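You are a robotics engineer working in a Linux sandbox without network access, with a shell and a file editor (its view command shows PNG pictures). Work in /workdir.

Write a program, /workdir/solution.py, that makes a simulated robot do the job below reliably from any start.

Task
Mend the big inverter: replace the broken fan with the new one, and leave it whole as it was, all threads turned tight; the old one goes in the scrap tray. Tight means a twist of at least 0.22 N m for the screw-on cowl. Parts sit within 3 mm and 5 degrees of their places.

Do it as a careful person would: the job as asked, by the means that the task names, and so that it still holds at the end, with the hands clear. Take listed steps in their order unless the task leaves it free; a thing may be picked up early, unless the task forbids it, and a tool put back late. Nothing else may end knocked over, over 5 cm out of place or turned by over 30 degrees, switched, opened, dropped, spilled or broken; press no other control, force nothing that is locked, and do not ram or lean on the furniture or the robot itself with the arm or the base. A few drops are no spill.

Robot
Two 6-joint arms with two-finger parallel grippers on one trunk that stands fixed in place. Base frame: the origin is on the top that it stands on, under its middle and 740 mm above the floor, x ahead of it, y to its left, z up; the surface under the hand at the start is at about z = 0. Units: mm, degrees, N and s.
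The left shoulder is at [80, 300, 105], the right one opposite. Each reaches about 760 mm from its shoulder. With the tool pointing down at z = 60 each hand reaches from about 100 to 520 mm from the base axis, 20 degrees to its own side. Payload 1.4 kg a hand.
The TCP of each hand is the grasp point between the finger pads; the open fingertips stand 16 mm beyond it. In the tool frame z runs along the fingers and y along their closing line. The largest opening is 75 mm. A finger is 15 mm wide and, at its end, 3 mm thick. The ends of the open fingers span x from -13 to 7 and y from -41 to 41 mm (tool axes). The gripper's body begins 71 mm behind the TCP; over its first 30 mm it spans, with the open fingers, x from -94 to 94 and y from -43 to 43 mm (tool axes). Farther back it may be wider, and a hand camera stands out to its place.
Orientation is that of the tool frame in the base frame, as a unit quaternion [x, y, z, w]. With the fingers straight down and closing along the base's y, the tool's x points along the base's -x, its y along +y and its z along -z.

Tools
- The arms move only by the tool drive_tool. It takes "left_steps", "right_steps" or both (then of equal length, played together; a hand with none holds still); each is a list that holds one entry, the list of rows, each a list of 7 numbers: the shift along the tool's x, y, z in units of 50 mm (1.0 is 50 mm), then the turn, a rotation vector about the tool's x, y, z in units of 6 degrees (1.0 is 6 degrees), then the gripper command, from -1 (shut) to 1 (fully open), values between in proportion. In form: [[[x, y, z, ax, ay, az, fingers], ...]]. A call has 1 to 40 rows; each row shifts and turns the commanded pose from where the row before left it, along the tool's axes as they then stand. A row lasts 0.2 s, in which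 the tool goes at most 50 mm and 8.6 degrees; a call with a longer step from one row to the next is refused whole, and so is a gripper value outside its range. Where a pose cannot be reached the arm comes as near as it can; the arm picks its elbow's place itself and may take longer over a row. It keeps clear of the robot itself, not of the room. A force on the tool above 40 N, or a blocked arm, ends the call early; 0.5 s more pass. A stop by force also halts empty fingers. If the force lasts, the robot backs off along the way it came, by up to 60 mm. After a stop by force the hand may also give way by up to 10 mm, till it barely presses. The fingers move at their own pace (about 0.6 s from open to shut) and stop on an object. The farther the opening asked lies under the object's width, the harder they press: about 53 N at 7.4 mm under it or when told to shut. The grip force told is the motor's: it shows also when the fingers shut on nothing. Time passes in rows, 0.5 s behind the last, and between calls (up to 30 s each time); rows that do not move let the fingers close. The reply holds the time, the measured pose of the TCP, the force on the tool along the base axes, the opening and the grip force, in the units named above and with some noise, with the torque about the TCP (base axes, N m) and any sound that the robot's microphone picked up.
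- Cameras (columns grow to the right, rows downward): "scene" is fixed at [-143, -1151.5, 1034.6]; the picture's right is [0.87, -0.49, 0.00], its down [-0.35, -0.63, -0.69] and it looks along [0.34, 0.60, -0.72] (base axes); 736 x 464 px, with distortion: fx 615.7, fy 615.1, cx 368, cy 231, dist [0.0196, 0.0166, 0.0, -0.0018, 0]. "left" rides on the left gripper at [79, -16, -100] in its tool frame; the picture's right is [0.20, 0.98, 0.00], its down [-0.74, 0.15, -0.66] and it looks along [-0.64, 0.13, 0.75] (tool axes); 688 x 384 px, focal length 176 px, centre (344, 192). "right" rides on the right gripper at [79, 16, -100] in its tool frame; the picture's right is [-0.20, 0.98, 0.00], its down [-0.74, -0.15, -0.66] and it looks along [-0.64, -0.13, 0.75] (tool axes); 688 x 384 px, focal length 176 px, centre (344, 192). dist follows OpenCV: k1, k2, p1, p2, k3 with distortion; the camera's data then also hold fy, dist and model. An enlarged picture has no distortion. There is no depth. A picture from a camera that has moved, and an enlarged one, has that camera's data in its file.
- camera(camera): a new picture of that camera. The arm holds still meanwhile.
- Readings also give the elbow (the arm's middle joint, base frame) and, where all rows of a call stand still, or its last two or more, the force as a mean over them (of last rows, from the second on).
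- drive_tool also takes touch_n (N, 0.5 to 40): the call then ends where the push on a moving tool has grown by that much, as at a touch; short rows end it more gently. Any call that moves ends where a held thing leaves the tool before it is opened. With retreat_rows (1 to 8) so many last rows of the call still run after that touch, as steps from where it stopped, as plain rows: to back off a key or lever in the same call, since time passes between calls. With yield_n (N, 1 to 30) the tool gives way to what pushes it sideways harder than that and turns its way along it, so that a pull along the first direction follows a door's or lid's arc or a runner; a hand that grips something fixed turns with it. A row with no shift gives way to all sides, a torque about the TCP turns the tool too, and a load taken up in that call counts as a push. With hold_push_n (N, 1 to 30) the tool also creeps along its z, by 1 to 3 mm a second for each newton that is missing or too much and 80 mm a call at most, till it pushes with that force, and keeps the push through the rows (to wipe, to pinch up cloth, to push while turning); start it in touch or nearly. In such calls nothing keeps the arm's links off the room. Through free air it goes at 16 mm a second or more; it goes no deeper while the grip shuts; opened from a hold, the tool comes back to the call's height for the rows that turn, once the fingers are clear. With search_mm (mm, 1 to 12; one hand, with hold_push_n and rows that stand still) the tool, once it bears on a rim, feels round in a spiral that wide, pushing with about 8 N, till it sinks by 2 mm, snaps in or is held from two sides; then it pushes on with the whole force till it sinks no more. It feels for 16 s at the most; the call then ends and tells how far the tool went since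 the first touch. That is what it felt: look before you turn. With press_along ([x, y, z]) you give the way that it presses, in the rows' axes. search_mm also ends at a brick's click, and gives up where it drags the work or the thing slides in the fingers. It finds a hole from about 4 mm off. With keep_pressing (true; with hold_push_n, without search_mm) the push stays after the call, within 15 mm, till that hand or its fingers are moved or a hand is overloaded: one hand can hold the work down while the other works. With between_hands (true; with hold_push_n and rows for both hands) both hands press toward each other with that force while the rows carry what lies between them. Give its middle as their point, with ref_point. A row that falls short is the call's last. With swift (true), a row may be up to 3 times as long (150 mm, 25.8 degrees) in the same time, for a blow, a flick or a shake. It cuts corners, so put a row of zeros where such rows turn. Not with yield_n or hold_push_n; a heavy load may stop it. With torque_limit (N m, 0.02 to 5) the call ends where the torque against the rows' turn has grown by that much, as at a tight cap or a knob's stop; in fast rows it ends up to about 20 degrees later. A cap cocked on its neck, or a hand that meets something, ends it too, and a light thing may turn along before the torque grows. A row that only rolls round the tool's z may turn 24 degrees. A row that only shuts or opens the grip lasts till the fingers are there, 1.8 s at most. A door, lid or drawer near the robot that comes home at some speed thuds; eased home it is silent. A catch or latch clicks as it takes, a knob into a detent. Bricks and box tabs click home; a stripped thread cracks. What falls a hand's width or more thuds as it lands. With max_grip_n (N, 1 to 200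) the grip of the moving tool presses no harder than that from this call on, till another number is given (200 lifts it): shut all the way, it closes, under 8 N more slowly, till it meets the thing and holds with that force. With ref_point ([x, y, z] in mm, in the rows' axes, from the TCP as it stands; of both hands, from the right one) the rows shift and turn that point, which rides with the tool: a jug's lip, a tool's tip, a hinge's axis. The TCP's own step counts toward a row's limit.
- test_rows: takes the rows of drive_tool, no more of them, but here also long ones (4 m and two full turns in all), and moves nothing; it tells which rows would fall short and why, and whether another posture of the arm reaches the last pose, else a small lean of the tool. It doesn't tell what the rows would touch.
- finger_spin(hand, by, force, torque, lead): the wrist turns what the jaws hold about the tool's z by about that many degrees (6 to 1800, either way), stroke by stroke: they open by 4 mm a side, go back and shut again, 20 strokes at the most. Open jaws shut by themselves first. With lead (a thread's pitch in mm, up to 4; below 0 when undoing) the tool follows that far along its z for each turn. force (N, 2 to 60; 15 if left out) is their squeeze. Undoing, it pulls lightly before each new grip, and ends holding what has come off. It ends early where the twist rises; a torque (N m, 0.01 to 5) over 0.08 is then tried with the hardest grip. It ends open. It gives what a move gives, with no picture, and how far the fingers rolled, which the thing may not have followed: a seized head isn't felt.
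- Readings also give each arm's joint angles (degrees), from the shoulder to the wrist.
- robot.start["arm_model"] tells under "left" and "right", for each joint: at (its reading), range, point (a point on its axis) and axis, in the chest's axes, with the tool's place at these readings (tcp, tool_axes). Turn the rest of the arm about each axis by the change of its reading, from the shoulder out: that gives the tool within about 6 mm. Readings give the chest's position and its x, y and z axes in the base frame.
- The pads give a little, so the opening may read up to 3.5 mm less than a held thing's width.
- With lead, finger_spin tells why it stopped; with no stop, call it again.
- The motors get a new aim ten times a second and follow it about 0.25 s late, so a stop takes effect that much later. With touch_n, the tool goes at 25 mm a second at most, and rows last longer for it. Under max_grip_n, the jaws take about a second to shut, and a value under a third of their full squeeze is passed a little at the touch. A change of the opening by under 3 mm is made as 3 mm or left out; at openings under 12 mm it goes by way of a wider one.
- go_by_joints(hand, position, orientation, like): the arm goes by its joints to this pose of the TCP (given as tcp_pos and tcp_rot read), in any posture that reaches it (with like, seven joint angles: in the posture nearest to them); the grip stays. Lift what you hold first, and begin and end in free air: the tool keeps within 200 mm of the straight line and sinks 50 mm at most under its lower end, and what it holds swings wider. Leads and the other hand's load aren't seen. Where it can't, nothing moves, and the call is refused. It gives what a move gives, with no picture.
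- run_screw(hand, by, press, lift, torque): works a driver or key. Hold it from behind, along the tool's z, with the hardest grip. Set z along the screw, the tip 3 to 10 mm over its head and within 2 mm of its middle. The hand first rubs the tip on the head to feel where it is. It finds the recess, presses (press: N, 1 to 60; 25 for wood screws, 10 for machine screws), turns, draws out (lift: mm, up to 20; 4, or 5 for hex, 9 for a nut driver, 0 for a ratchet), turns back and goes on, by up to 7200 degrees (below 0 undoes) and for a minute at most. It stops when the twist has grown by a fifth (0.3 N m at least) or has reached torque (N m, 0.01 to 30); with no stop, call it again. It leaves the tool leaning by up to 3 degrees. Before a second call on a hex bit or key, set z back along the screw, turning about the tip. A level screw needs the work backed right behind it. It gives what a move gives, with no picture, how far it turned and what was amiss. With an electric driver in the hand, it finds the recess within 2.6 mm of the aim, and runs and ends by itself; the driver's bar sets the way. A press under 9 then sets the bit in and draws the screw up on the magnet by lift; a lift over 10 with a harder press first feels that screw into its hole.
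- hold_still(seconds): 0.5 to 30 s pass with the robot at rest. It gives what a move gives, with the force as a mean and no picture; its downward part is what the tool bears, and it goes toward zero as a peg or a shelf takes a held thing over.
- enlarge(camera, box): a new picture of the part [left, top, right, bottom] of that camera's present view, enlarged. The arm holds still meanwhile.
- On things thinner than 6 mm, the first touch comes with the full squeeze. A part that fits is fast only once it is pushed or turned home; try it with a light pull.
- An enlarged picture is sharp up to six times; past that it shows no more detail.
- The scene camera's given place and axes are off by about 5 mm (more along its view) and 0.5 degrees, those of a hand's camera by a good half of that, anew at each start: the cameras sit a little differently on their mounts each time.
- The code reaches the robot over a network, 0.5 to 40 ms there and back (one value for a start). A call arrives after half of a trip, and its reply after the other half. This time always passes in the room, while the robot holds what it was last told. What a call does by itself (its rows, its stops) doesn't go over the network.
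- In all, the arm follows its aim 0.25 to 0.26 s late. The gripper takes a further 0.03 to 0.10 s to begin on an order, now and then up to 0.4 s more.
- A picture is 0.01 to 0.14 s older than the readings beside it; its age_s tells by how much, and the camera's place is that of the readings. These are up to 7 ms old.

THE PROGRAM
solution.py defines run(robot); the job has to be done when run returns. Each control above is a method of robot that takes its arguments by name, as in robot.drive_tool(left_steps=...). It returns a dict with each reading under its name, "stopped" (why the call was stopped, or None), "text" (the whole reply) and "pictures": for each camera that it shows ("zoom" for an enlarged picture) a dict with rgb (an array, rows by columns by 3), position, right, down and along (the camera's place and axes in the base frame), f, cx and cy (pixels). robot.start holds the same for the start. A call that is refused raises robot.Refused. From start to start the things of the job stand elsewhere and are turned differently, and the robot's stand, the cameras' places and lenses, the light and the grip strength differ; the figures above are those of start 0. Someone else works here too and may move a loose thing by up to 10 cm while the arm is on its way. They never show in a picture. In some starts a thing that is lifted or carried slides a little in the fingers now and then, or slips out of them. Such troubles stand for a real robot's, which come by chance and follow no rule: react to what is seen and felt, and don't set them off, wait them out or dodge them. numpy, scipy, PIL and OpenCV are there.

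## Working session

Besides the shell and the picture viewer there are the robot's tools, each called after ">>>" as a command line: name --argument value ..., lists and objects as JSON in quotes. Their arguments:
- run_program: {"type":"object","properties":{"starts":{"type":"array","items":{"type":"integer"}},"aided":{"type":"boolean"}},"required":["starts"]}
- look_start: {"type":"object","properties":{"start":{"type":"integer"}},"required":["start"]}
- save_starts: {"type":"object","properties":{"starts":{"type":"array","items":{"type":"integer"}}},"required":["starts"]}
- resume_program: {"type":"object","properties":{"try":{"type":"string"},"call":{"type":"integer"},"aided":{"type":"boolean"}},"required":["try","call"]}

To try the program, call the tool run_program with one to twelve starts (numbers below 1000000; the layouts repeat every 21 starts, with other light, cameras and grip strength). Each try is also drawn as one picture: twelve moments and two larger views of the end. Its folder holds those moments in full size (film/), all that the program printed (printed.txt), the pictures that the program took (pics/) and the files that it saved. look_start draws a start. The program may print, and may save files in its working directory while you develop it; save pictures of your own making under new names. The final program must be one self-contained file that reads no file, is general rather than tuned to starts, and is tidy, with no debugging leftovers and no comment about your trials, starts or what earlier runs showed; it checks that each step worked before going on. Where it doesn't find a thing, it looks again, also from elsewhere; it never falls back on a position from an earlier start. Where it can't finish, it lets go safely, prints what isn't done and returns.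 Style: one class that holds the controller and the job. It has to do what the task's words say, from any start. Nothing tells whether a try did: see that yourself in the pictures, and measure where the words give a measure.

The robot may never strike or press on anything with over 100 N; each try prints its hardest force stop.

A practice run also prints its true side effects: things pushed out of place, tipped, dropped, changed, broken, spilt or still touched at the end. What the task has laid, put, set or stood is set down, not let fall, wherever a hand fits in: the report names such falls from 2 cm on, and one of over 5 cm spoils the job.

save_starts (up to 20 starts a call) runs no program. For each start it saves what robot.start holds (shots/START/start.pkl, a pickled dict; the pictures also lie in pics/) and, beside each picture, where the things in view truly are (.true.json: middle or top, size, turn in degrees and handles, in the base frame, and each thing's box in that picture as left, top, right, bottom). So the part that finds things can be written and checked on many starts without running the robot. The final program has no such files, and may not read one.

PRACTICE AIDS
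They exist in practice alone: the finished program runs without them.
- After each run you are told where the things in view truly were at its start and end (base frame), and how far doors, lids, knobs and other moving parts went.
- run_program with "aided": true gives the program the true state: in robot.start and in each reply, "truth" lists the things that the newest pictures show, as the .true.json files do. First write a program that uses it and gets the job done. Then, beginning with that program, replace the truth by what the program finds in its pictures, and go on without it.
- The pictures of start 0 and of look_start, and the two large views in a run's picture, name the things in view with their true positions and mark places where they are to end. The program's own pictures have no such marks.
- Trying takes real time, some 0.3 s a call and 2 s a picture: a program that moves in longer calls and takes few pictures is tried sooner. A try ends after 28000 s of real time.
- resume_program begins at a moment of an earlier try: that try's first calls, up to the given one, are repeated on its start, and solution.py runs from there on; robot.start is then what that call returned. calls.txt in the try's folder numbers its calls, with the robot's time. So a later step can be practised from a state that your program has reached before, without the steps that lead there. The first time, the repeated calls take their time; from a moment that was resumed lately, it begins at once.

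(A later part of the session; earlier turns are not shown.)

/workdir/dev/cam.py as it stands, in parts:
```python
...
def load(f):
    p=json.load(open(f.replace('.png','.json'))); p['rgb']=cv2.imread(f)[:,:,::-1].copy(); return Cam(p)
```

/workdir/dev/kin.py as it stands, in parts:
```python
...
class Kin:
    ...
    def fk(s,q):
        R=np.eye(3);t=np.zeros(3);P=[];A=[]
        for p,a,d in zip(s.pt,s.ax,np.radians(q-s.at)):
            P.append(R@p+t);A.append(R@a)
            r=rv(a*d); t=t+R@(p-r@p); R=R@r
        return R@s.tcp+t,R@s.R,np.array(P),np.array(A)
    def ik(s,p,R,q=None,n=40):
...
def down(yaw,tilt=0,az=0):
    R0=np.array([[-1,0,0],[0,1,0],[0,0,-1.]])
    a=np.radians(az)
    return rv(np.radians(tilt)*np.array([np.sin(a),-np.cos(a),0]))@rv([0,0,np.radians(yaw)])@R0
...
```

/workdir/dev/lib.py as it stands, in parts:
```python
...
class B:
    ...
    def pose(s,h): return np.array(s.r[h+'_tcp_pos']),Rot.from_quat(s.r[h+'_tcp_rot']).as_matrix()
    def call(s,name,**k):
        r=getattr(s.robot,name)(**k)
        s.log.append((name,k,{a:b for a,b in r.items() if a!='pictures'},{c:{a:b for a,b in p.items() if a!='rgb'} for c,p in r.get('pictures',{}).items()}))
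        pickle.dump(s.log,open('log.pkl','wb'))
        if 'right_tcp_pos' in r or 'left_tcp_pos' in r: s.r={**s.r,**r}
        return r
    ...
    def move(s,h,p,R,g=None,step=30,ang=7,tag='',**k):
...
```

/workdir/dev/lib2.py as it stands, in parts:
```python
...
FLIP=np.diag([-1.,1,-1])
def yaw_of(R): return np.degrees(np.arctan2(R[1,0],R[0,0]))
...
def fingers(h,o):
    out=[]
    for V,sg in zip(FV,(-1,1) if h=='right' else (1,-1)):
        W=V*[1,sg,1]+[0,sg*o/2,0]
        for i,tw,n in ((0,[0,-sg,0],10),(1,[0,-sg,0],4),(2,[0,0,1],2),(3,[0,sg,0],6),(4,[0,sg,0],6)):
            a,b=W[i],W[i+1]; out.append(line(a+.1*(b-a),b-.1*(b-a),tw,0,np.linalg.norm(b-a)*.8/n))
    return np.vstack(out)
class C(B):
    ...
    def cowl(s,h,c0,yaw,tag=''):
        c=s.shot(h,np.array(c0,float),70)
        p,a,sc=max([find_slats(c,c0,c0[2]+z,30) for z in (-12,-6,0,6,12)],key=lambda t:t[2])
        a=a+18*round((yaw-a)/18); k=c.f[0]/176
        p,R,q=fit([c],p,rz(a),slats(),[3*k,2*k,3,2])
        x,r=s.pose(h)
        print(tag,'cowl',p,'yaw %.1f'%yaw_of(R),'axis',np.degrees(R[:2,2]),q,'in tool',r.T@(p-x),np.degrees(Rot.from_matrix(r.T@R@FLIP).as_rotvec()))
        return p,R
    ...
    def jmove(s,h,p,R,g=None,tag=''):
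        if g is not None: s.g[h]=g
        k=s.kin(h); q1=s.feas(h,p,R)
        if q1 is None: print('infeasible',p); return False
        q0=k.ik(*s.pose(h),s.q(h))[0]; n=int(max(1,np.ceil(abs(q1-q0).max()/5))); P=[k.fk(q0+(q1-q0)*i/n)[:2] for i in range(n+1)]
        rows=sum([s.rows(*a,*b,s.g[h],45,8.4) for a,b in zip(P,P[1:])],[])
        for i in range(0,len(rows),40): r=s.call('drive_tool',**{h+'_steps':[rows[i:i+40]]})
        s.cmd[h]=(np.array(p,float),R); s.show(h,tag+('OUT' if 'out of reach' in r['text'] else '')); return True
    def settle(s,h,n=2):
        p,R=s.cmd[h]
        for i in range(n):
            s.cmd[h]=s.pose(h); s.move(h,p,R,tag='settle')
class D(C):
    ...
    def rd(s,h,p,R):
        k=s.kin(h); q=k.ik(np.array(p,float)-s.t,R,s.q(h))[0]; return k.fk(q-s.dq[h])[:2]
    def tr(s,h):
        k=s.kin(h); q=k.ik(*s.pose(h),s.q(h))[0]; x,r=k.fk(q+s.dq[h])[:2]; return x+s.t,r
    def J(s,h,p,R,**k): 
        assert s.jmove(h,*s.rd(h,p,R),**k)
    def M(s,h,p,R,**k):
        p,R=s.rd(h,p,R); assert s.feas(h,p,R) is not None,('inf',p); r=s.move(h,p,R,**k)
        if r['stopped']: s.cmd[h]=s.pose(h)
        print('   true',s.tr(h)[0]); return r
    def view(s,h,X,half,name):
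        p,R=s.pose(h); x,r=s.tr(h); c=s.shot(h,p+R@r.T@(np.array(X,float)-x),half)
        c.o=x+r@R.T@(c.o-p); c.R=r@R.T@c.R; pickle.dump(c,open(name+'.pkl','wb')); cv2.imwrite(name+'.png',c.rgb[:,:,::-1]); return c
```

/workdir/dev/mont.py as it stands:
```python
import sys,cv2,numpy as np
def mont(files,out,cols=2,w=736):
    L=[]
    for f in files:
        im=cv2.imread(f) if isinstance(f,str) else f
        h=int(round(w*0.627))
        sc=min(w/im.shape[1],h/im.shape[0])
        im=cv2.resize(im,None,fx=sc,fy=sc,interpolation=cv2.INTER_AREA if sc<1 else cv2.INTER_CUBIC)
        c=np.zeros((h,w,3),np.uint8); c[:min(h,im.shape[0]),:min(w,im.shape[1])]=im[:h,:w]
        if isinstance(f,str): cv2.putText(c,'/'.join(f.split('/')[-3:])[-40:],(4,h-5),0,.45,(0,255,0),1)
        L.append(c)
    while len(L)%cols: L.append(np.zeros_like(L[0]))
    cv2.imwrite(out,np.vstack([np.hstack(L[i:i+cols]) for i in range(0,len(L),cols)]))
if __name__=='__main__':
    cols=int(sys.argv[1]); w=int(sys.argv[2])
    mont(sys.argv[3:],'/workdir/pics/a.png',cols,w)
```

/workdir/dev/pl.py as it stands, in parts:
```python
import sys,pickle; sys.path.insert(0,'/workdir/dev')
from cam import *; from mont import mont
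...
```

```bash
cd /workdir
cat > solution.py <<'E'
import sys; sys.path.insert(0,'/workdir/dev')
from lib2 import *
def run(robot):
    b=D(robot); h='right'; b.g[h]=-1; b.off[h]=np.array([-5.7,-.6,2.4])
    c=np.array([252.7,-196.2,0])
    def rep(r,tag):
        b.cmd[h]=b.pose(h); p,R=b.tr(h); print(tag,len(b.log),p,'yaw %.1f'%yaw_of(R@FLIP),'ax',np.degrees(R[:2,2]),'F',r['right_force'],'T',r['right_ft_torque'],r['right_opening'],r['stopped'],[l for l in r['text'].split('\n') if not l.startswith(('left','right','chest','time','truth'))])
    def push(n=15,**k):
        rep(b.call('drive_tool',right_steps=[[[0,0,0,0,0,0,b.g[h]]]*5],hold_push_n=n,**k),'push')
    b.move(h,*b.cmd[h],g=0)
    b.M(h,c+[0,0,175],down(28,10,28),step=10)
    f=np.array([354,-331,0.])
    b.J(h,f+[0,0,180],down(-9,10,-9)); b.J(h,f+[0,0,100],down(-9)); b.settle(h)
    b.M(h,f+[0,0,66],down(-9),step=5); b.settle(h)
    b.move(h,*b.cmd[h],g=-1,max_grip_n=40)
    b.M(h,f+[0,0,100],down(-9),step=5)
    b.view(h,f+[0,0,78],70,'c0')
    b.J(h,f+[0,0,200],down(-9,15,-9)); b.J(h,c+[0,0,200],down(28,12,28))
    b.J(h,c+[0,0,178],down(28,3,28)); b.settle(h)
    b.view(h,c+[0,0,130],80,'c1')
    b.M(h,c+[0,0,170],down(28,0.5,28)); b.settle(h)
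    r=b.M(h,c+[0,0,148],down(28,0,28),step=2,touch_n=5); rep(r,'touch')
    push(6)
    y=28
    for k in range(8):
        n=3 if k==0 else 6
        for j in range(n):
            r=b.call('drive_tool',right_steps=[[[0,0,0,0,0,1,-1]]*5],hold_push_n=6,torque_limit=.3); rep(r,'turn'); y-=30
            if r['stopped']: break
        if r['stopped']: break
        p,R=b.pose(h); b.move(h,p+[0,0,3],R); b.move(h,*b.cmd[h],g=.8); y+=180
        b.J(h,[*c[:2],b.tr(h)[0][2]],down(y)); b.settle(h); b.move(h,*b.cmd[h],g=-1)
    b.view(h,c+[0,0,130],80,'c2')
    for j in range(14):
        r=b.call('drive_tool',right_steps=[[[0,0,0,0,0,.25,-1]]*2+[[0,0,0,0,0,0,-1]]*3]); rep(r,'more')
E
```

```text
(no output)
```

>>> resume_program --try "016_start8" --call 183 --aided true

```text
start 8: the program crashed; ended at 317 s after 14 calls; force stops 0; side effects: mend cowl is still touched; picture: runs/017_start8/film.png
truly, at the start (base frame, mm): big inverter middle [243.0, -153.0, 49.0], turned -78.0 degrees; new fan middle [460.0, 61.0, 21.0], turned -74.0 degrees; screw-on cowl middle [252.0, -197.0, 118.0], turned -77.0 degrees; mend scrap top [435.0, -467.0, 4.0], turned -127.0 degrees; scrap tray middle [435.0, -467.0, 15.0], turned -127.0 degrees; leaflet middle [658.0, -163.0, 203.0], turned -92.0 degrees
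truly, at the end (base frame, mm): big inverter middle [243.0, -153.0, 49.0], turned -78.0 degrees; dust filter middle [253.0, -198.0, 102.0], turned -77.0 degrees; new fan middle [460.0, 61.0, 21.0], turned -74.0 degrees; screw-on cowl middle [258.0, -195.0, 167.0], turned 27.0 degrees; mend scrap top [435.0, -467.0, 4.0], turned -127.0 degrees; scrap tray middle [435.0, -467.0, 15.0], turned -127.0 degrees; leaflet middle [658.0, -163.0, 203.0], turned -92.0 degrees
```

```bash
cd /workdir; grep -v '^settle' runs/017_start8/log.txt | sed 's/stopped in row/STOP/; s/(right hand): the force on the tool changed by as much as was asked.*//; s/rot \[[^]]*\]//; s/None \[\]//' | cut -c1-300
```

```text
 1 [ 257.1 -205.9  119.8] err [ 0.2 -0.3  0.1]  F [-0.8, -0.6, -0.3] T [0.03, 0.05, 0.04] o 37.4 0.1  
 2 [ 260.4 -203.4  171.9] err [ 3.8  2.  -1.1]  F [-2.8, -3.2, -2.7] T [0.06, -0.02, 0.03] o 37.4 0.1  
   true [ 256.5 -194.3  174.1]
 3 [ 354.3 -331.5  180.7] err [-0.2 -1.5  2. ]  F [-4.5, 0.0, -3.3] T [0.06, -0.04, 0.03] o 37.4 0.0  
 4 [ 347.8 -332.   104.2] err [-6.4 -2.1  2.6]  F [-0.2, 0.1, 1.3] T [-0.04, 0.07, 0.04] o 37.4 0.0  
 7 [ 354.7 -328.8   68. ] err [0.8 1.  0.3]  F [-0.5, -0.4, 2.3] T [0.05, 0.05, 0.08] o 37.4 0.1  
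   true [ 354.8 -329.9   66.4]
 10 [ 354.3 -329.9   66.3] err [ 0.4 -0.1 -1.4]  F [0.0, -0.5, -0.2] T [-0.05, -0.06, -0.02] o 13.6 33.4  
 11 [ 356.  -329.6   97. ] err [ 1.8  0.3 -4.6]  F [0.6, -1.9, -3.2] T [-0.02, -0.06, 0.01] o 13.6 33.0  
   true [ 355.8 -330.7   95.4]
 13 [ 354.6 -329.1  198.1] err [-0.1  0.9  0.9]  F [0.4, -1.5, -4.1] T [0.03, -0.04, 0.03] o 13.6 33.3  
 14 [ 257.1 -205.7  197.3] err [ 0.3 -0.5 -0.2]  F [2.0, 1.0, -0.3] T [0.0, -0.03, -0.01] o 13.6 33.2  
infeasible [ 256.8 -205.3  178.2]
Traceback (most recent call last):

  File "<frozen runpy>", line 203, in _run_module_as_main

  File "<frozen runpy>", line 88, in _run_code


  File "solution.py", line 19, in run
    b.J(h,c+[0,0,178],down(28,3,28)); b.settle(h)
    ~~~^^^^^^^^^^^^^^^^^^^^^^^^^^^^^

  File "/workdir/dev/lib2.py", line 69, in J
    assert s.jmove(h,*s.rd(h,p,R),**k)
           ~~~~~~~^^^^^^^^^^^^^^^^^^^^

AssertionError
```

```bash
cd /workdir; cat > dev/t6.py <<'E'
import pickle,json,glob,numpy as np
from kin import *
np.set_printoptions(precision=1,suppress=True,linewidth=170)
d=pickle.load(open('../shots/0/start.pkl','rb'))
m=d['arm_model']['right']
for k in m: print(k,np.array(m[k]).round(3).tolist())
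k=Kin(m)
def ok(p,yaw,al,dq3):
    az=np.degrees(np.arctan2(p[1]+300,p[0]-60))
    R=down(yaw,al,yaw)
    q,e=k.ik(p,R,np.array([az,20,80,80,90,az-yaw]))
    q[3]-=dq3
    return e<.1 and np.all(q>k.rng[:,0]+2) and np.all(q<k.rng[:,1]-2)
for r in (210,260,310,340,363):
  for dq3 in (0,-3,-5):
    out=[]
    for al in (0,8,15,22):
        f=[ph for ph in range(0,120,5) if ok(np.array([60+r,-300,157.]),ph,al,dq3)]
        out.append((f[0],f[-1]) if f else None)
    zs=[max([z for z in range(100,330,5) if ok(np.array([60+r,-300,z]),0,al,dq3)],default=0) for al in (0,8,15,22)]
    print(r,dq3,out,zs)
E
cd dev; python3 t6.py
```

```text
at [11.41, 3.8, 0.0, 99.45, 76.48, 89.65, 10.91]
range [[-148.0, 173.0], [-88.0, 118.0], [0.0, 0.0], [2.0, 175.0], [-88.0, 88.0], [2.0, 178.0], [-118.0, 118.0]]
point [[60.0, -300.0, -40.9], [79.6, -296.0, 0.0], [79.6, -296.0, 0.0], [96.7, -292.6, 263.5], [344.0, -242.6, 265.7], [383.1, -234.8, 191.9], [344.5, -242.4, 156.4]]
axis [[0.0, 0.0, 1.0], [-0.198, 0.98, 0.0], [0.0, 0.0, 0.0], [-0.198, 0.98, 0.0], [-0.198, 0.98, 0.0], [-0.98, -0.198, -0.005], [0.004, 0.007, -1.0]]Traceback (most recent call last):
  File "/workdir/dev/t6.py", line 6, in <module>
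    for k in m: print(k,np.array(m[k]).round(3).tolist())
                        ~~~~~~~~~~~~~~~~~~~~^^^
numpy._core._exceptions._UFuncOutputCastingError: Cannot cast ufunc 'multiply' output from dtype('float64') to dtype('bool') with casting rule 'same_kind'
```

```bash
cd /workdir/dev; sed -i 's/^for k in m: print.*/for k in m: print(k,m[k]) if k not in ("at","range","point","axis") else 0/' t6.py; python3 t6.py; python3 - <<'E'
import pickle,numpy as np
from kin import *
np.set_printoptions(precision=2,suppress=True,linewidth=170)
for s in (0,8,11):
  d=pickle.load(open(f'../shots/{s}/start.pkl','rb'))
  for h in ('left','right'):
    k=Kin(d['arm_model'][h]); x,R,P,A=k.fk(np.array([0,0,90,90,90,0.]))
    print(s,h,k.rng[0],x,R.round(3).tolist(),'\n',P.round(1).tolist(),A.round(3).tolist())
E
```

```text
slides [False, False, False, False, False, False, False]
tcp [300.9, -241.8, 25.3]
tool_axes [[-1.0, -0.0087, -0.0036], [-0.0088, 0.9999, 0.007], [0.0035, 0.007, -1.0]]
210 0 [(0, 115), (0, 100), (0, 90), (0, 85)] [170, 195, 220, 250]
210 -3 [(0, 45), (0, 75), (0, 75), (0, 75)] [155, 185, 210, 235]
210 -5 [None, (0, 65), (0, 70), (0, 70)] [145, 175, 200, 225]
260 0 [(0, 115), (0, 110), (0, 95), (0, 90)] [165, 200, 230, 260]
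260 -3 [(35, 115), (0, 85), (0, 85), (0, 80)] [155, 185, 215, 245]
260 -5 [None, (0, 70), (0, 75), (0, 75)] [145, 180, 210, 240]
310 0 [(0, 115), (0, 105), (0, 90), (0, 85)] [155, 195, 225, 260]
310 -3 [(110, 115), (0, 80), (0, 80), (0, 80)] [140, 180, 215, 250]
310 -5 [None, (0, 65), (0, 75), (0, 75)] [135, 175, 205, 240]
340 0 [(75, 115), (0, 90), (0, 85), (0, 85)] [145, 185, 220, 255]
340 -3 [None, (0, 65), (0, 75), (0, 80)] [130, 170, 210, 245]
340 -5 [None, (0, 50), (0, 70), (0, 75)] [120, 165, 200, 235]
363 0 [(105, 115), (0, 75), (0, 80), (0, 80)] [130, 175, 210, 250]
363 -3 [None, (0, 45), (0, 70), (0, 75)] [120, 165, 200, 240]
363 -5 [None, (0, 15), (0, 65), (0, 70)] [110, 155, 195, 230]
0 left [-148.  173.] [280.99 299.99 188.68] [[-1.0, 0.0, 0.0], [0.0, 1.0, 0.0], [-0.0, 0.0, -1.0]] 
 [[60.0, 300.0, 64.1], [80.0, 300.0, 105.0], [80.0, 299.9, 369.0], [324.9, 300.0, 429.1], [364.5, 300.0, 355.1], [325.0, 300.0, 319.8]] [[0.0, 0.0, -1.0], [0.0, 1.0, 0.0], [0.0, 1.0, -0.0], [0.0, 1.0, -0.0], [1.0, -0.0, 0.0], [-0.0, -0.0, 1.0]]
0 right [-148.  173.] [ 280.99 -299.96  188.79] [[-1.0, -0.0, 0.0], [-0.0, 1.0, 0.0], [-0.0, 0.0, -1.0]] 
 [[60.0, -300.0, 64.1], [80.0, -300.0, 105.0], [79.9, -300.0, 369.1], [325.0, -299.9, 429.0], [364.5, -300.0, 355.1], [325.0, -300.0, 319.7]] [[0.0, 0.0, 1.0], [-0.0, 1.0, 0.0], [-0.0, 1.0, -0.0], [-0.0, 1.0, 0.0], [-1.0, -0.0, -0.0], [0.0, 0.0, -1.0]]
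8 left [-148.  173.] [281.06 299.96 188.78] [[-1.0, 0.0, 0.0], [0.0, 1.0, 0.0], [-0.0, 0.0, -1.0]] 
 [[60.0, 300.0, 64.1], [80.0, 300.0, 105.0], [79.9, 300.0, 369.0], [324.9, 300.0, 429.0], [364.5, 300.0, 355.0], [324.9, 300.0, 319.8]] [[0.0, 0.0, -1.0], [0.0, 1.0, 0.0], [0.0, 1.0, -0.0], [0.0, 1.0, -0.0], [1.0, -0.0, 0.0], [-0.0, 0.0, 1.0]]
8 right [-148.  173.] [ 281.03 -299.94  188.68] [[-1.0, -0.0, 0.0], [-0.0, 1.0, 0.0], [-0.0, 0.0, -1.0]] 
 [[60.0, -300.0, 64.1], [80.0, -300.0, 105.0], [79.9, -300.0, 369.0], [325.0, -299.9, 429.0], [364.5, -300.0, 355.0], [325.0, -300.0, 319.7]] [[0.0, 0.0, 1.0], [-0.0, 1.0, 0.0], [-0.0, 1.0, 0.0], [-0.0, 1.0, 0.0], [-1.0, -0.0, -0.0], [0.0, 0.0, -1.0]]
11 left [-148.  173.] [281.   300.07 188.71] [[-1.0, 0.0, 0.0], [0.0, 1.0, 0.0], [-0.0, 0.0, -1.0]] 
 [[60.0, 300.0, 64.1], [80.0, 300.0, 105.0], [80.0, 299.9, 369.1], [325.0, 300.0, 429.1], [364.5, 300.0, 355.0], [325.0, 300.0, 319.8]] [[0.0, 0.0, -1.0], [0.0, 1.0, 0.0], [0.0, 1.0, 0.0], [0.0, 1.0, -0.0], [1.0, -0.0, 0.0], [-0.0, -0.0, 1.0]]
11 right [-148.  173.] [ 281.03 -300.01  188.7 ] [[-1.0, -0.0, 0.0], [-0.0, 1.0, 0.0], [-0.0, 0.0, -1.0]] 
 [[60.0, -300.0, 64.1], [80.0, -300.0, 105.0], [80.0, -300.0, 369.0], [325.0, -300.0, 429.1], [364.5, -300.0, 355.0], [325.0, -300.0, 319.8]] [[0.0, 0.0, 1.0], [0.0, 1.0, 0.0], [0.0, 1.0, -0.0], [0.0, 1.0, 0.0], [-1.0, 0.0, -0.0], [0.0, 0.0, -1.0]]
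```

```bash
cd /workdir
cat > solution.py <<'E'
import sys; sys.path.insert(0,'/workdir/dev')
from lib2 import *
def run(robot):
    b=D(robot); h='right'; b.g[h]=0; b.off[h]=np.array([-5.7,-.6,2.4])
    c=np.array([252.7,-196.4,0])
    T=lambda y: down(y,15,y)
    def rep(r,tag):
        b.cmd[h]=b.pose(h); p,R=b.tr(h); V=R@(down(0,15,0)).T; print(tag,len(b.log),p,'yaw %.1f'%yaw_of(V),'ax',np.degrees(V[:2,2]),'F',r['right_force'],'T',r['right_ft_torque'],r['right_opening'],r['stopped'],[l for l in r['text'].split('\n') if not l.startswith(('left','right','chest','time','truth'))])
    dn=list(T(0).T@[0,0,-1.])
    def push(n=15,**k):
        rep(b.call('drive_tool',right_steps=[[[0,0,0,0,0,0,b.g[h]]]*5],hold_push_n=n,press_along=dn,**k),'push')
    def turn(ctr,z,y0,y1,step,tail=0,**k):
        n=int(np.ceil(abs(y1-y0)/step)); P=[b.rd(h,ctr+[0,0,z]-T(y)@[0,0,10],T(y)) for y in np.linspace(y0,y1,n+1)]
        rows=sum([b.rows(*u,*v,-1,45,8.4) for u,v in zip(P,P[1:])],[])+[[0,0,0,0,0,0,-1]]*tail
        r=b.call('drive_tool',right_steps=[rows],**k); rep(r,'turn'); return r
    G=lambda ctr,z,y:(ctr+[0,0,z]-T(y)@[0,0,10],T(y))
    f=np.array([354,-331,0.])
    b.J(h,*G(f,90,-9)); b.settle(h)
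    b.M(h,*G(f,55,-9),step=5); b.settle(h)
    b.move(h,*b.cmd[h],g=-1,max_grip_n=40)
    b.M(h,*G(f,90,-9),step=5)
    b.view(h,f+[0,0,78],70,'c0')
    b.J(h,*G(f,190,-9)); b.J(h,*G(c,190,28)); b.settle(h)
    b.view(h,c+[0,0,130],80,'c1')
    y=73
    b.J(h,*G(c,170,y)); b.settle(h)
    b.M(h,*G(c,160,y),step=3); b.settle(h)
    r=b.M(h,*G(c,135,y),step=2,touch_n=5); rep(r,'touch')
    push(6)
    for k in range(14):
        z=(b.tr(h)[0]+b.tr(h)[1]@[0,0,10])[2]
        r=turn(c,z,73,28,5,hold_push_n=6,press_along=dn,torque_limit=.3)
        if r['stopped']: break
        r=turn(c,z,28,-17,5,hold_push_n=6,press_along=dn,torque_limit=.3)
        if r['stopped']: break
        p,R=b.pose(h); b.move(h,p+[0,0,3],R); b.move(h,*b.cmd[h],g=1)
        z=(b.tr(h)[0]+b.tr(h)[1]@[0,0,10])[2]; z=max(z,149-.75*k)
        b.J(h,*G(c,z,73)); b.settle(h); b.move(h,*b.cmd[h],g=-1)
    b.view(h,c+[0,0,130],80,'c2')
    for j in range(14):
        turn(c,141,30,27,3,3)
E
```

```text
(no output)
```

>>> resume_program --try "017_start8" --call 187 --aided true

```text
start 8: the program ran to its end; ended at 463 s after 102 calls; force stops 0; side effects: mend cowl is still touched; picture: runs/018_start8/film.png
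truly, at the start (base frame, mm): big inverter middle [243.0, -153.0, 49.0], turned -78.0 degrees; new fan middle [460.0, 61.0, 21.0], turned -74.0 degrees; screw-on cowl middle [252.0, -197.0, 118.0], turned -77.0 degrees; mend scrap top [435.0, -467.0, 4.0], turned -127.0 degrees; scrap tray middle [435.0, -467.0, 15.0], turned -127.0 degrees; leaflet middle [658.0, -163.0, 203.0], turned -92.0 degrees
truly, at the end (base frame, mm): big inverter middle [243.0, -153.0, 49.0], turned -78.0 degrees; new fan middle [460.0, 61.0, 21.0], turned -74.0 degrees; screw-on cowl middle [252.0, -197.0, 118.0], turned 73.0 degrees; mend scrap top [435.0, -467.0, 4.0], turned -127.0 degrees; scrap tray middle [435.0, -467.0, 15.0], turned -127.0 degrees; leaflet middle [658.0, -163.0, 203.0], turned -92.0 degrees
```

```bash
cd /workdir; grep -v '^settle' runs/018_start8/log.txt | sed 's/stopped in row/STOP/; s/(right hand): the force on the tool changed by as much as was asked.*//; s/rot \[[^]]*\]//; s/None \[\]//' | awk 'NR<22 || /turn|push/' | cut -c1-300
```

```text
 1 [ 349.7 -328.2   93.9] err [-1.4  1.4 -2.7]  F [4.6, -0.5, 1.4] T [-0.05, 0.02, 0.05] o 37.4 0.1  
 4 [ 351.8 -328.5   64.5] err [1.  1.1 2.8]  F [-0.1, -0.2, 2.3] T [0.02, 0.02, -0.07] o 37.4 0.0  
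   true [ 352.4 -329.5   67.5]
 7 [ 351.  -330.9   60.1] err [ 0.2 -1.3 -1.6]  F [-4.2, 0.3, -0.1] T [0.0, 0.01, -0.04] o 13.6 33.0  
 8 [ 353.6 -330.7   93.1] err [ 2.5 -1.1 -3.5]  F [-0.4, 1.0, -3.6] T [0.03, -0.03, -0.03] o 13.6 32.3  
   true [ 353.9 -331.7   96.1]
 10 [ 353.4 -329.5  198.3] err [1.3 0.2 1.5]  F [-3.8, -0.5, -3.9] T [0.01, -0.05, 0.03] o 13.6 32.5  
 11 [ 253.6 -206.4  199.2] err [-1.   0.2  3. ]  F [2.6, 1.0, 1.3] T [0.0, -0.04, -0.03] o 13.6 32.4  
 15 [ 258.7 -209.4  177.9] err [ 2.3 -2.2  1.4]  F [2.0, 2.3, 1.1] T [-0.07, 0.03, -0.04] o 13.6 32.8  
 18 [ 255.8 -207.3  166.2] err [-0.5 -0.1 -0.3]  F [0.5, -0.3, -0.7] T [-0.06, 0.03, -0.02] o 13.6 32.3  
   true [ 251.4 -198.9  169.3]
 21 [ 255.8 -206.2  152. ] err [-0.3  1.1 10.6]  F [0.4, 0.7, 1.0] T [-0.14, 0.18, -0.02] o 13.6 32.4 STOP 10 
   true [ 251.5 -197.7  155.3]
touch 21 [ 251.5 -197.7  155.3] yaw 73.1 ax [-0.2 -0.1] F [0.4, 0.7, 1.0] T [-0.14, 0.18, -0.02] 13.6 STOP 10 
push 22 [ 251.4 -197.3  154.8] yaw 72.9 ax [-0.3 -0.1] F [-1.5, -3.1, 6.5] T [0.14, 0.01, 0.1] 13.6 
turn 23 [ 250.1 -196.6  154.7] yaw 29.3 ax [-0.5 -0.3] F [-0.2, 0.5, 6.0] T [-0.02, -0.3, 0.1] 13.6 
turn 24 [ 250.1 -195.   153.7] yaw -15.4 ax [-0.7 -0.3] F [-1.0, -1.1, 6.8] T [-0.26, 0.06, 0.12] 13.6 
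 25 [ 253.  -204.4  150.7] err [-0.1  0.2 -2.6]  F [-2.7, -3.2, -0.5] T [-0.04, -0.3, 0.14] o 13.6 32.4  
 26 [ 254.1 -203.6  150.3] err [ 1.  1. -3.]  F [-3.3, -1.5, -2.8] T [0.02, -0.04, 0.02] o 75.1 0.0  
 27 [ 255.2 -208.1  155.6] err [-1.  -0.8  0.1]  F [-0.2, 0.1, -2.7] T [-0.06, -0.06, -0.08] o 75.1 0.0  
 30 [ 255.8 -207.9  155.1] err [-0.4 -0.6 -0.4]  F [-1.2, 1.6, -0.8] T [-0.24, -0.05, -0.1] o 47.3 35.9  
turn 31 [ 249.8 -198.1  157.5] yaw 30.8 ax [ 0.1 -0.1] F [-0.2, 2.9, 8.3] T [-0.62, -0.45, 0.15] 47.3 
turn 32 [ 249.6 -195.8  156.8] yaw -14.1 ax [-0.  -0.4] F [-3.2, -1.0, 5.4] T [0.09, -0.41, 0.08] 47.6 
turn 39 [ 250.6 -196.8  157.2] yaw 30.9 ax [-0.1 -0.4] F [1.2, 0.4, 7.6] T [-0.09, -0.29, 0.12] 13.6 
turn 40 [ 250.2 -194.8  156.4] yaw -14.5 ax [-0.3 -0.4] F [-0.9, -2.0, 7.0] T [0.1, 0.07, 0.08] 13.6 
turn 47 [ 250.  -197.8  156.7] yaw 30.5 ax [-0.3 -0.1] F [2.1, 3.1, 9.5] T [-0.59, -0.14, 0.11] 47.3 
turn 48 [ 250.1 -195.4  155.9] yaw -14.5 ax [-0.  -0.2] F [-3.1, 0.4, 6.4] T [-0.24, -0.35, 0.1] 47.6 
turn 55 [ 250.3 -196.8  156.3] yaw 30.6 ax [-0.5 -0.3] F [2.5, 0.9, 9.6] T [-0.2, 0.15, 0.1] 13.3 
turn 56 [ 250.2 -195.   155.5] yaw -14.0 ax [-0.6 -0.3] F [0.3, -2.3, 10.9] T [-0.06, 0.19, 0.1] 13.3 
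turn 63 [ 251.  -197.5  154.1] yaw 30.9 ax [-0.  -0.3] F [-3.9, 0.2, 6.4] T [-0.34, -0.56, 0.16] 47.6 
turn 64 [ 250.4 -195.8  153.6] yaw -14.3 ax [-0.1 -0.2] F [-1.8, -0.6, 7.0] T [-0.23, -0.27, 0.13] 47.6 
turn 71 [ 250.  -197.2  154.6] yaw 30.0 ax [-0.1 -0.6] F [1.7, 1.1, 7.0] T [-0.32, -0.02, 0.12] 13.3 
turn 72 [ 249.7 -195.2  153.8] yaw -14.7 ax [-0.1 -0.5] F [-2.5, -1.2, 9.4] T [-0.16, -0.23, 0.1] 13.3 
turn 79 [ 250.3 -197.8  153.9] yaw 30.8 ax [-0.4 -0.4] F [-3.2, 2.1, 3.8] T [-0.68, -0.48, 0.18] 47.6 
turn 80 [ 250.1 -196.   153.1] yaw -12.4 ax [-0.4 -0.2] F [-2.5, 1.7, 6.1] T [-0.56, -0.15, 0.49] 47.6 
turn 87 [ 251.9 -198.8  153.5] yaw 69.7 ax [-0.6 -0. ] F [-3.3, -1.0, -0.1] T [0.11, -0.04, 0.27] 13.9 STOP 4 (right hand): the torque grew by the amount asked; the commanded pose is now the measured one ['stopped in row 4 (right hand): the torque grew by the amount asked; the commanded pose is now 
turn 89 [ 251.9 -199.   153.6] yaw 69.9 ax [-0.6  0.1] F [0.7, -0.4, 2.2] T [0.02, 0.12, 0.58] 13.6 
turn 90 [ 252.  -199.3  153.5] yaw 69.5 ax [-0.8 -0. ] F [2.6, 0.2, 6.2] T [-0.02, 0.15, 1.01] 13.6 
turn 91 [ 252.  -199.   153.6] yaw 67.2 ax [-0.9  0.2] F [2.9, 2.1, 3.1] T [-0.15, 0.18, 1.15] 14.3 
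turn 92 [ 252.  -198.9  153.7] yaw 65.3 ax [-1. -0.] F [3.8, 1.4, 4.0] T [-0.04, 0.16, 1.37] 15.0 
turn 93 [ 252.  -198.5  153.6] yaw 63.1 ax [-1.   0.1] F [3.3, 0.9, 3.4] T [-0.1, 0.18, 1.52] 15.6 
turn 94 [ 252.1 -198.3  153.7] yaw 61.1 ax [-1.  -0.2] F [3.1, -0.6, 3.5] T [0.12, 0.24, 1.63] 16.7 
turn 95 [ 252.1 -197.8  153.8] yaw 58.7 ax [-0.8 -0.2] F [-1.2, -1.7, 0.0] T [0.17, 0.07, 1.76] 17.3 
turn 96 [ 252.1 -197.5  153.8] yaw 56.3 ax [-0.9 -0.2] F [0.3, 0.6, 1.6] T [0.14, 0.18, 1.82] 18.4 
turn 97 [ 252.1 -197.2  153.8] yaw 53.9 ax [-1.  -0.4] F [-0.8, -0.4, -0.3] T [0.03, 0.09, 1.89] 19.4 
turn 98 [ 252.2 -196.5  153.9] yaw 51.7 ax [-1.  -0.3] F [-0.7, -3.9, -1.4] T [0.38, 0.09, 2.07] 20.4 
turn 99 [ 251.9 -195.9  153.8] yaw 49.1 ax [-1.1 -0.4] F [-1.4, -5.8, 0.0] T [0.61, 0.1, 2.2] 21.4 
turn 100 [ 252.1 -195.6  153.7] yaw 47.1 ax [-0.8 -0.4] F [-3.0, -3.9, -0.7] T [0.49, 0.08, 2.32] 22.4 
turn 101 [ 252.  -195.1  154.1] yaw 45.0 ax [-1.1 -0.5] F [4.2, -0.1, 1.8] T [0.33, 0.13, 2.49] 23.5 
turn 102 [ 252.2 -194.7  153.9] yaw 43.0 ax [-1.  -0.6] F [0.4, -2.0, 2.2] T [0.4, 0.1, 2.62] 24.5 
```

```bash
cd /workdir
python3 dev/mont.py 4 480 $(for s in 0 1 2 3 4 5 7 9 10 11 12 16; do echo shots/$s/pics/*scene.png; done); cat runs/014_start8/pics/$(ls runs/014_start8/pics | grep json | head -1); cat shots/3/pics/*right.json; python3 -c "
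import pickle
d=pickle.load(open('shots/3/start.pkl','rb')); print({k:v for k,v in d.items() if k not in('pictures','text','arm_model')}); print({k:v for k,v in d['pictures']['right'].items() if k!='rgb'});print({k:v for k,v in d['pictures']['scene'].items() if k!='rgb'})"
```

```text
{"position": [257.9, -283.9, 255.1], "right": [-0.9986, 0.0399, 0.034], "down": [0.0524, 0.7927, 0.6074], "along": [-0.0026, 0.6084, -0.7937], "f": 614.0, "cx": 349.2, "cy": 345.6, "age_s": 0.031}{"position": [82.0, -520.1, 228.9], "right": [0.2102, 0.9777, -0.0025], "down": [0.7291, -0.155, 0.6667], "along": [0.6513, -0.1419, -0.7454], "f": 175.9, "cx": 344.0, "cy": 192.0, "age_s": 0.029}{'stopped': None, 'time': 0.0, 'left_tcp_pos': [399.3, 296.6, 122.9], 'left_tcp_rot': [-0.004, 1.0, -0.004, 0.004], 'left_force': [-0.5, 0.6, 0.4], 'left_ft_torque': [-0.01, 0.01, 0.03], 'left_opening': 75.1, 'left_grasp_force': 0.1, 'left_joint angles': [0.2, 24.7, 0.0, 74.9, 80.1, 89.6, 0.7], 'left_elbow': [190.1, 298.9, 345.0], 'right_tcp_pos': [160.9, -538.1, 131.1], 'right_tcp_rot': [0.004, 1.0, -0.003, 0.006], 'right_force': [-1.6, -0.4, -0.1], 'right_ft_torque': [0.01, 0.0, -0.01], 'right_opening': 75.1, 'right_grasp_force': 0.1, 'right_joint angles': [-59.0, 0.9, 0.0, 102.2, 76.3, 89.6, -58.5], 'right_elbow': [73.2, -320.9, 368.8], 'chest position': [0.0, -0.3, 105.0], 'chest axes': [[1.0, 0.0, 0.0], [0.0, 1.0, 0.0], [0.0, 0.0, 1.0]]}
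{'position': array([  82. , -520.1,  228.9]), 'right': array([ 0.2102,  0.9777, -0.0025]), 'down': array([ 0.7291, -0.155 ,  0.6667]), 'along': array([ 0.6513, -0.1419, -0.7454]), 'f': 175.9, 'cx': 344.0, 'cy': 192.0, 'age_s': 0.029}
{'position': array([-457.9, -975. , 1013.9]), 'right': array([ 0.6709, -0.7416,  0.    ]), 'down': array([-0.507 , -0.4587, -0.7298]), 'along': array([ 0.5412,  0.4896, -0.6837]), 'f': 615.7, 'cx': 368.0, 'cy': 231.0, 'fy': 615.1, 'dist': array([ 0.0196,  0.0166,  0.    , -0.0018,  0.    ]), 'model': 'radial', 'age_s': 0.052}
```

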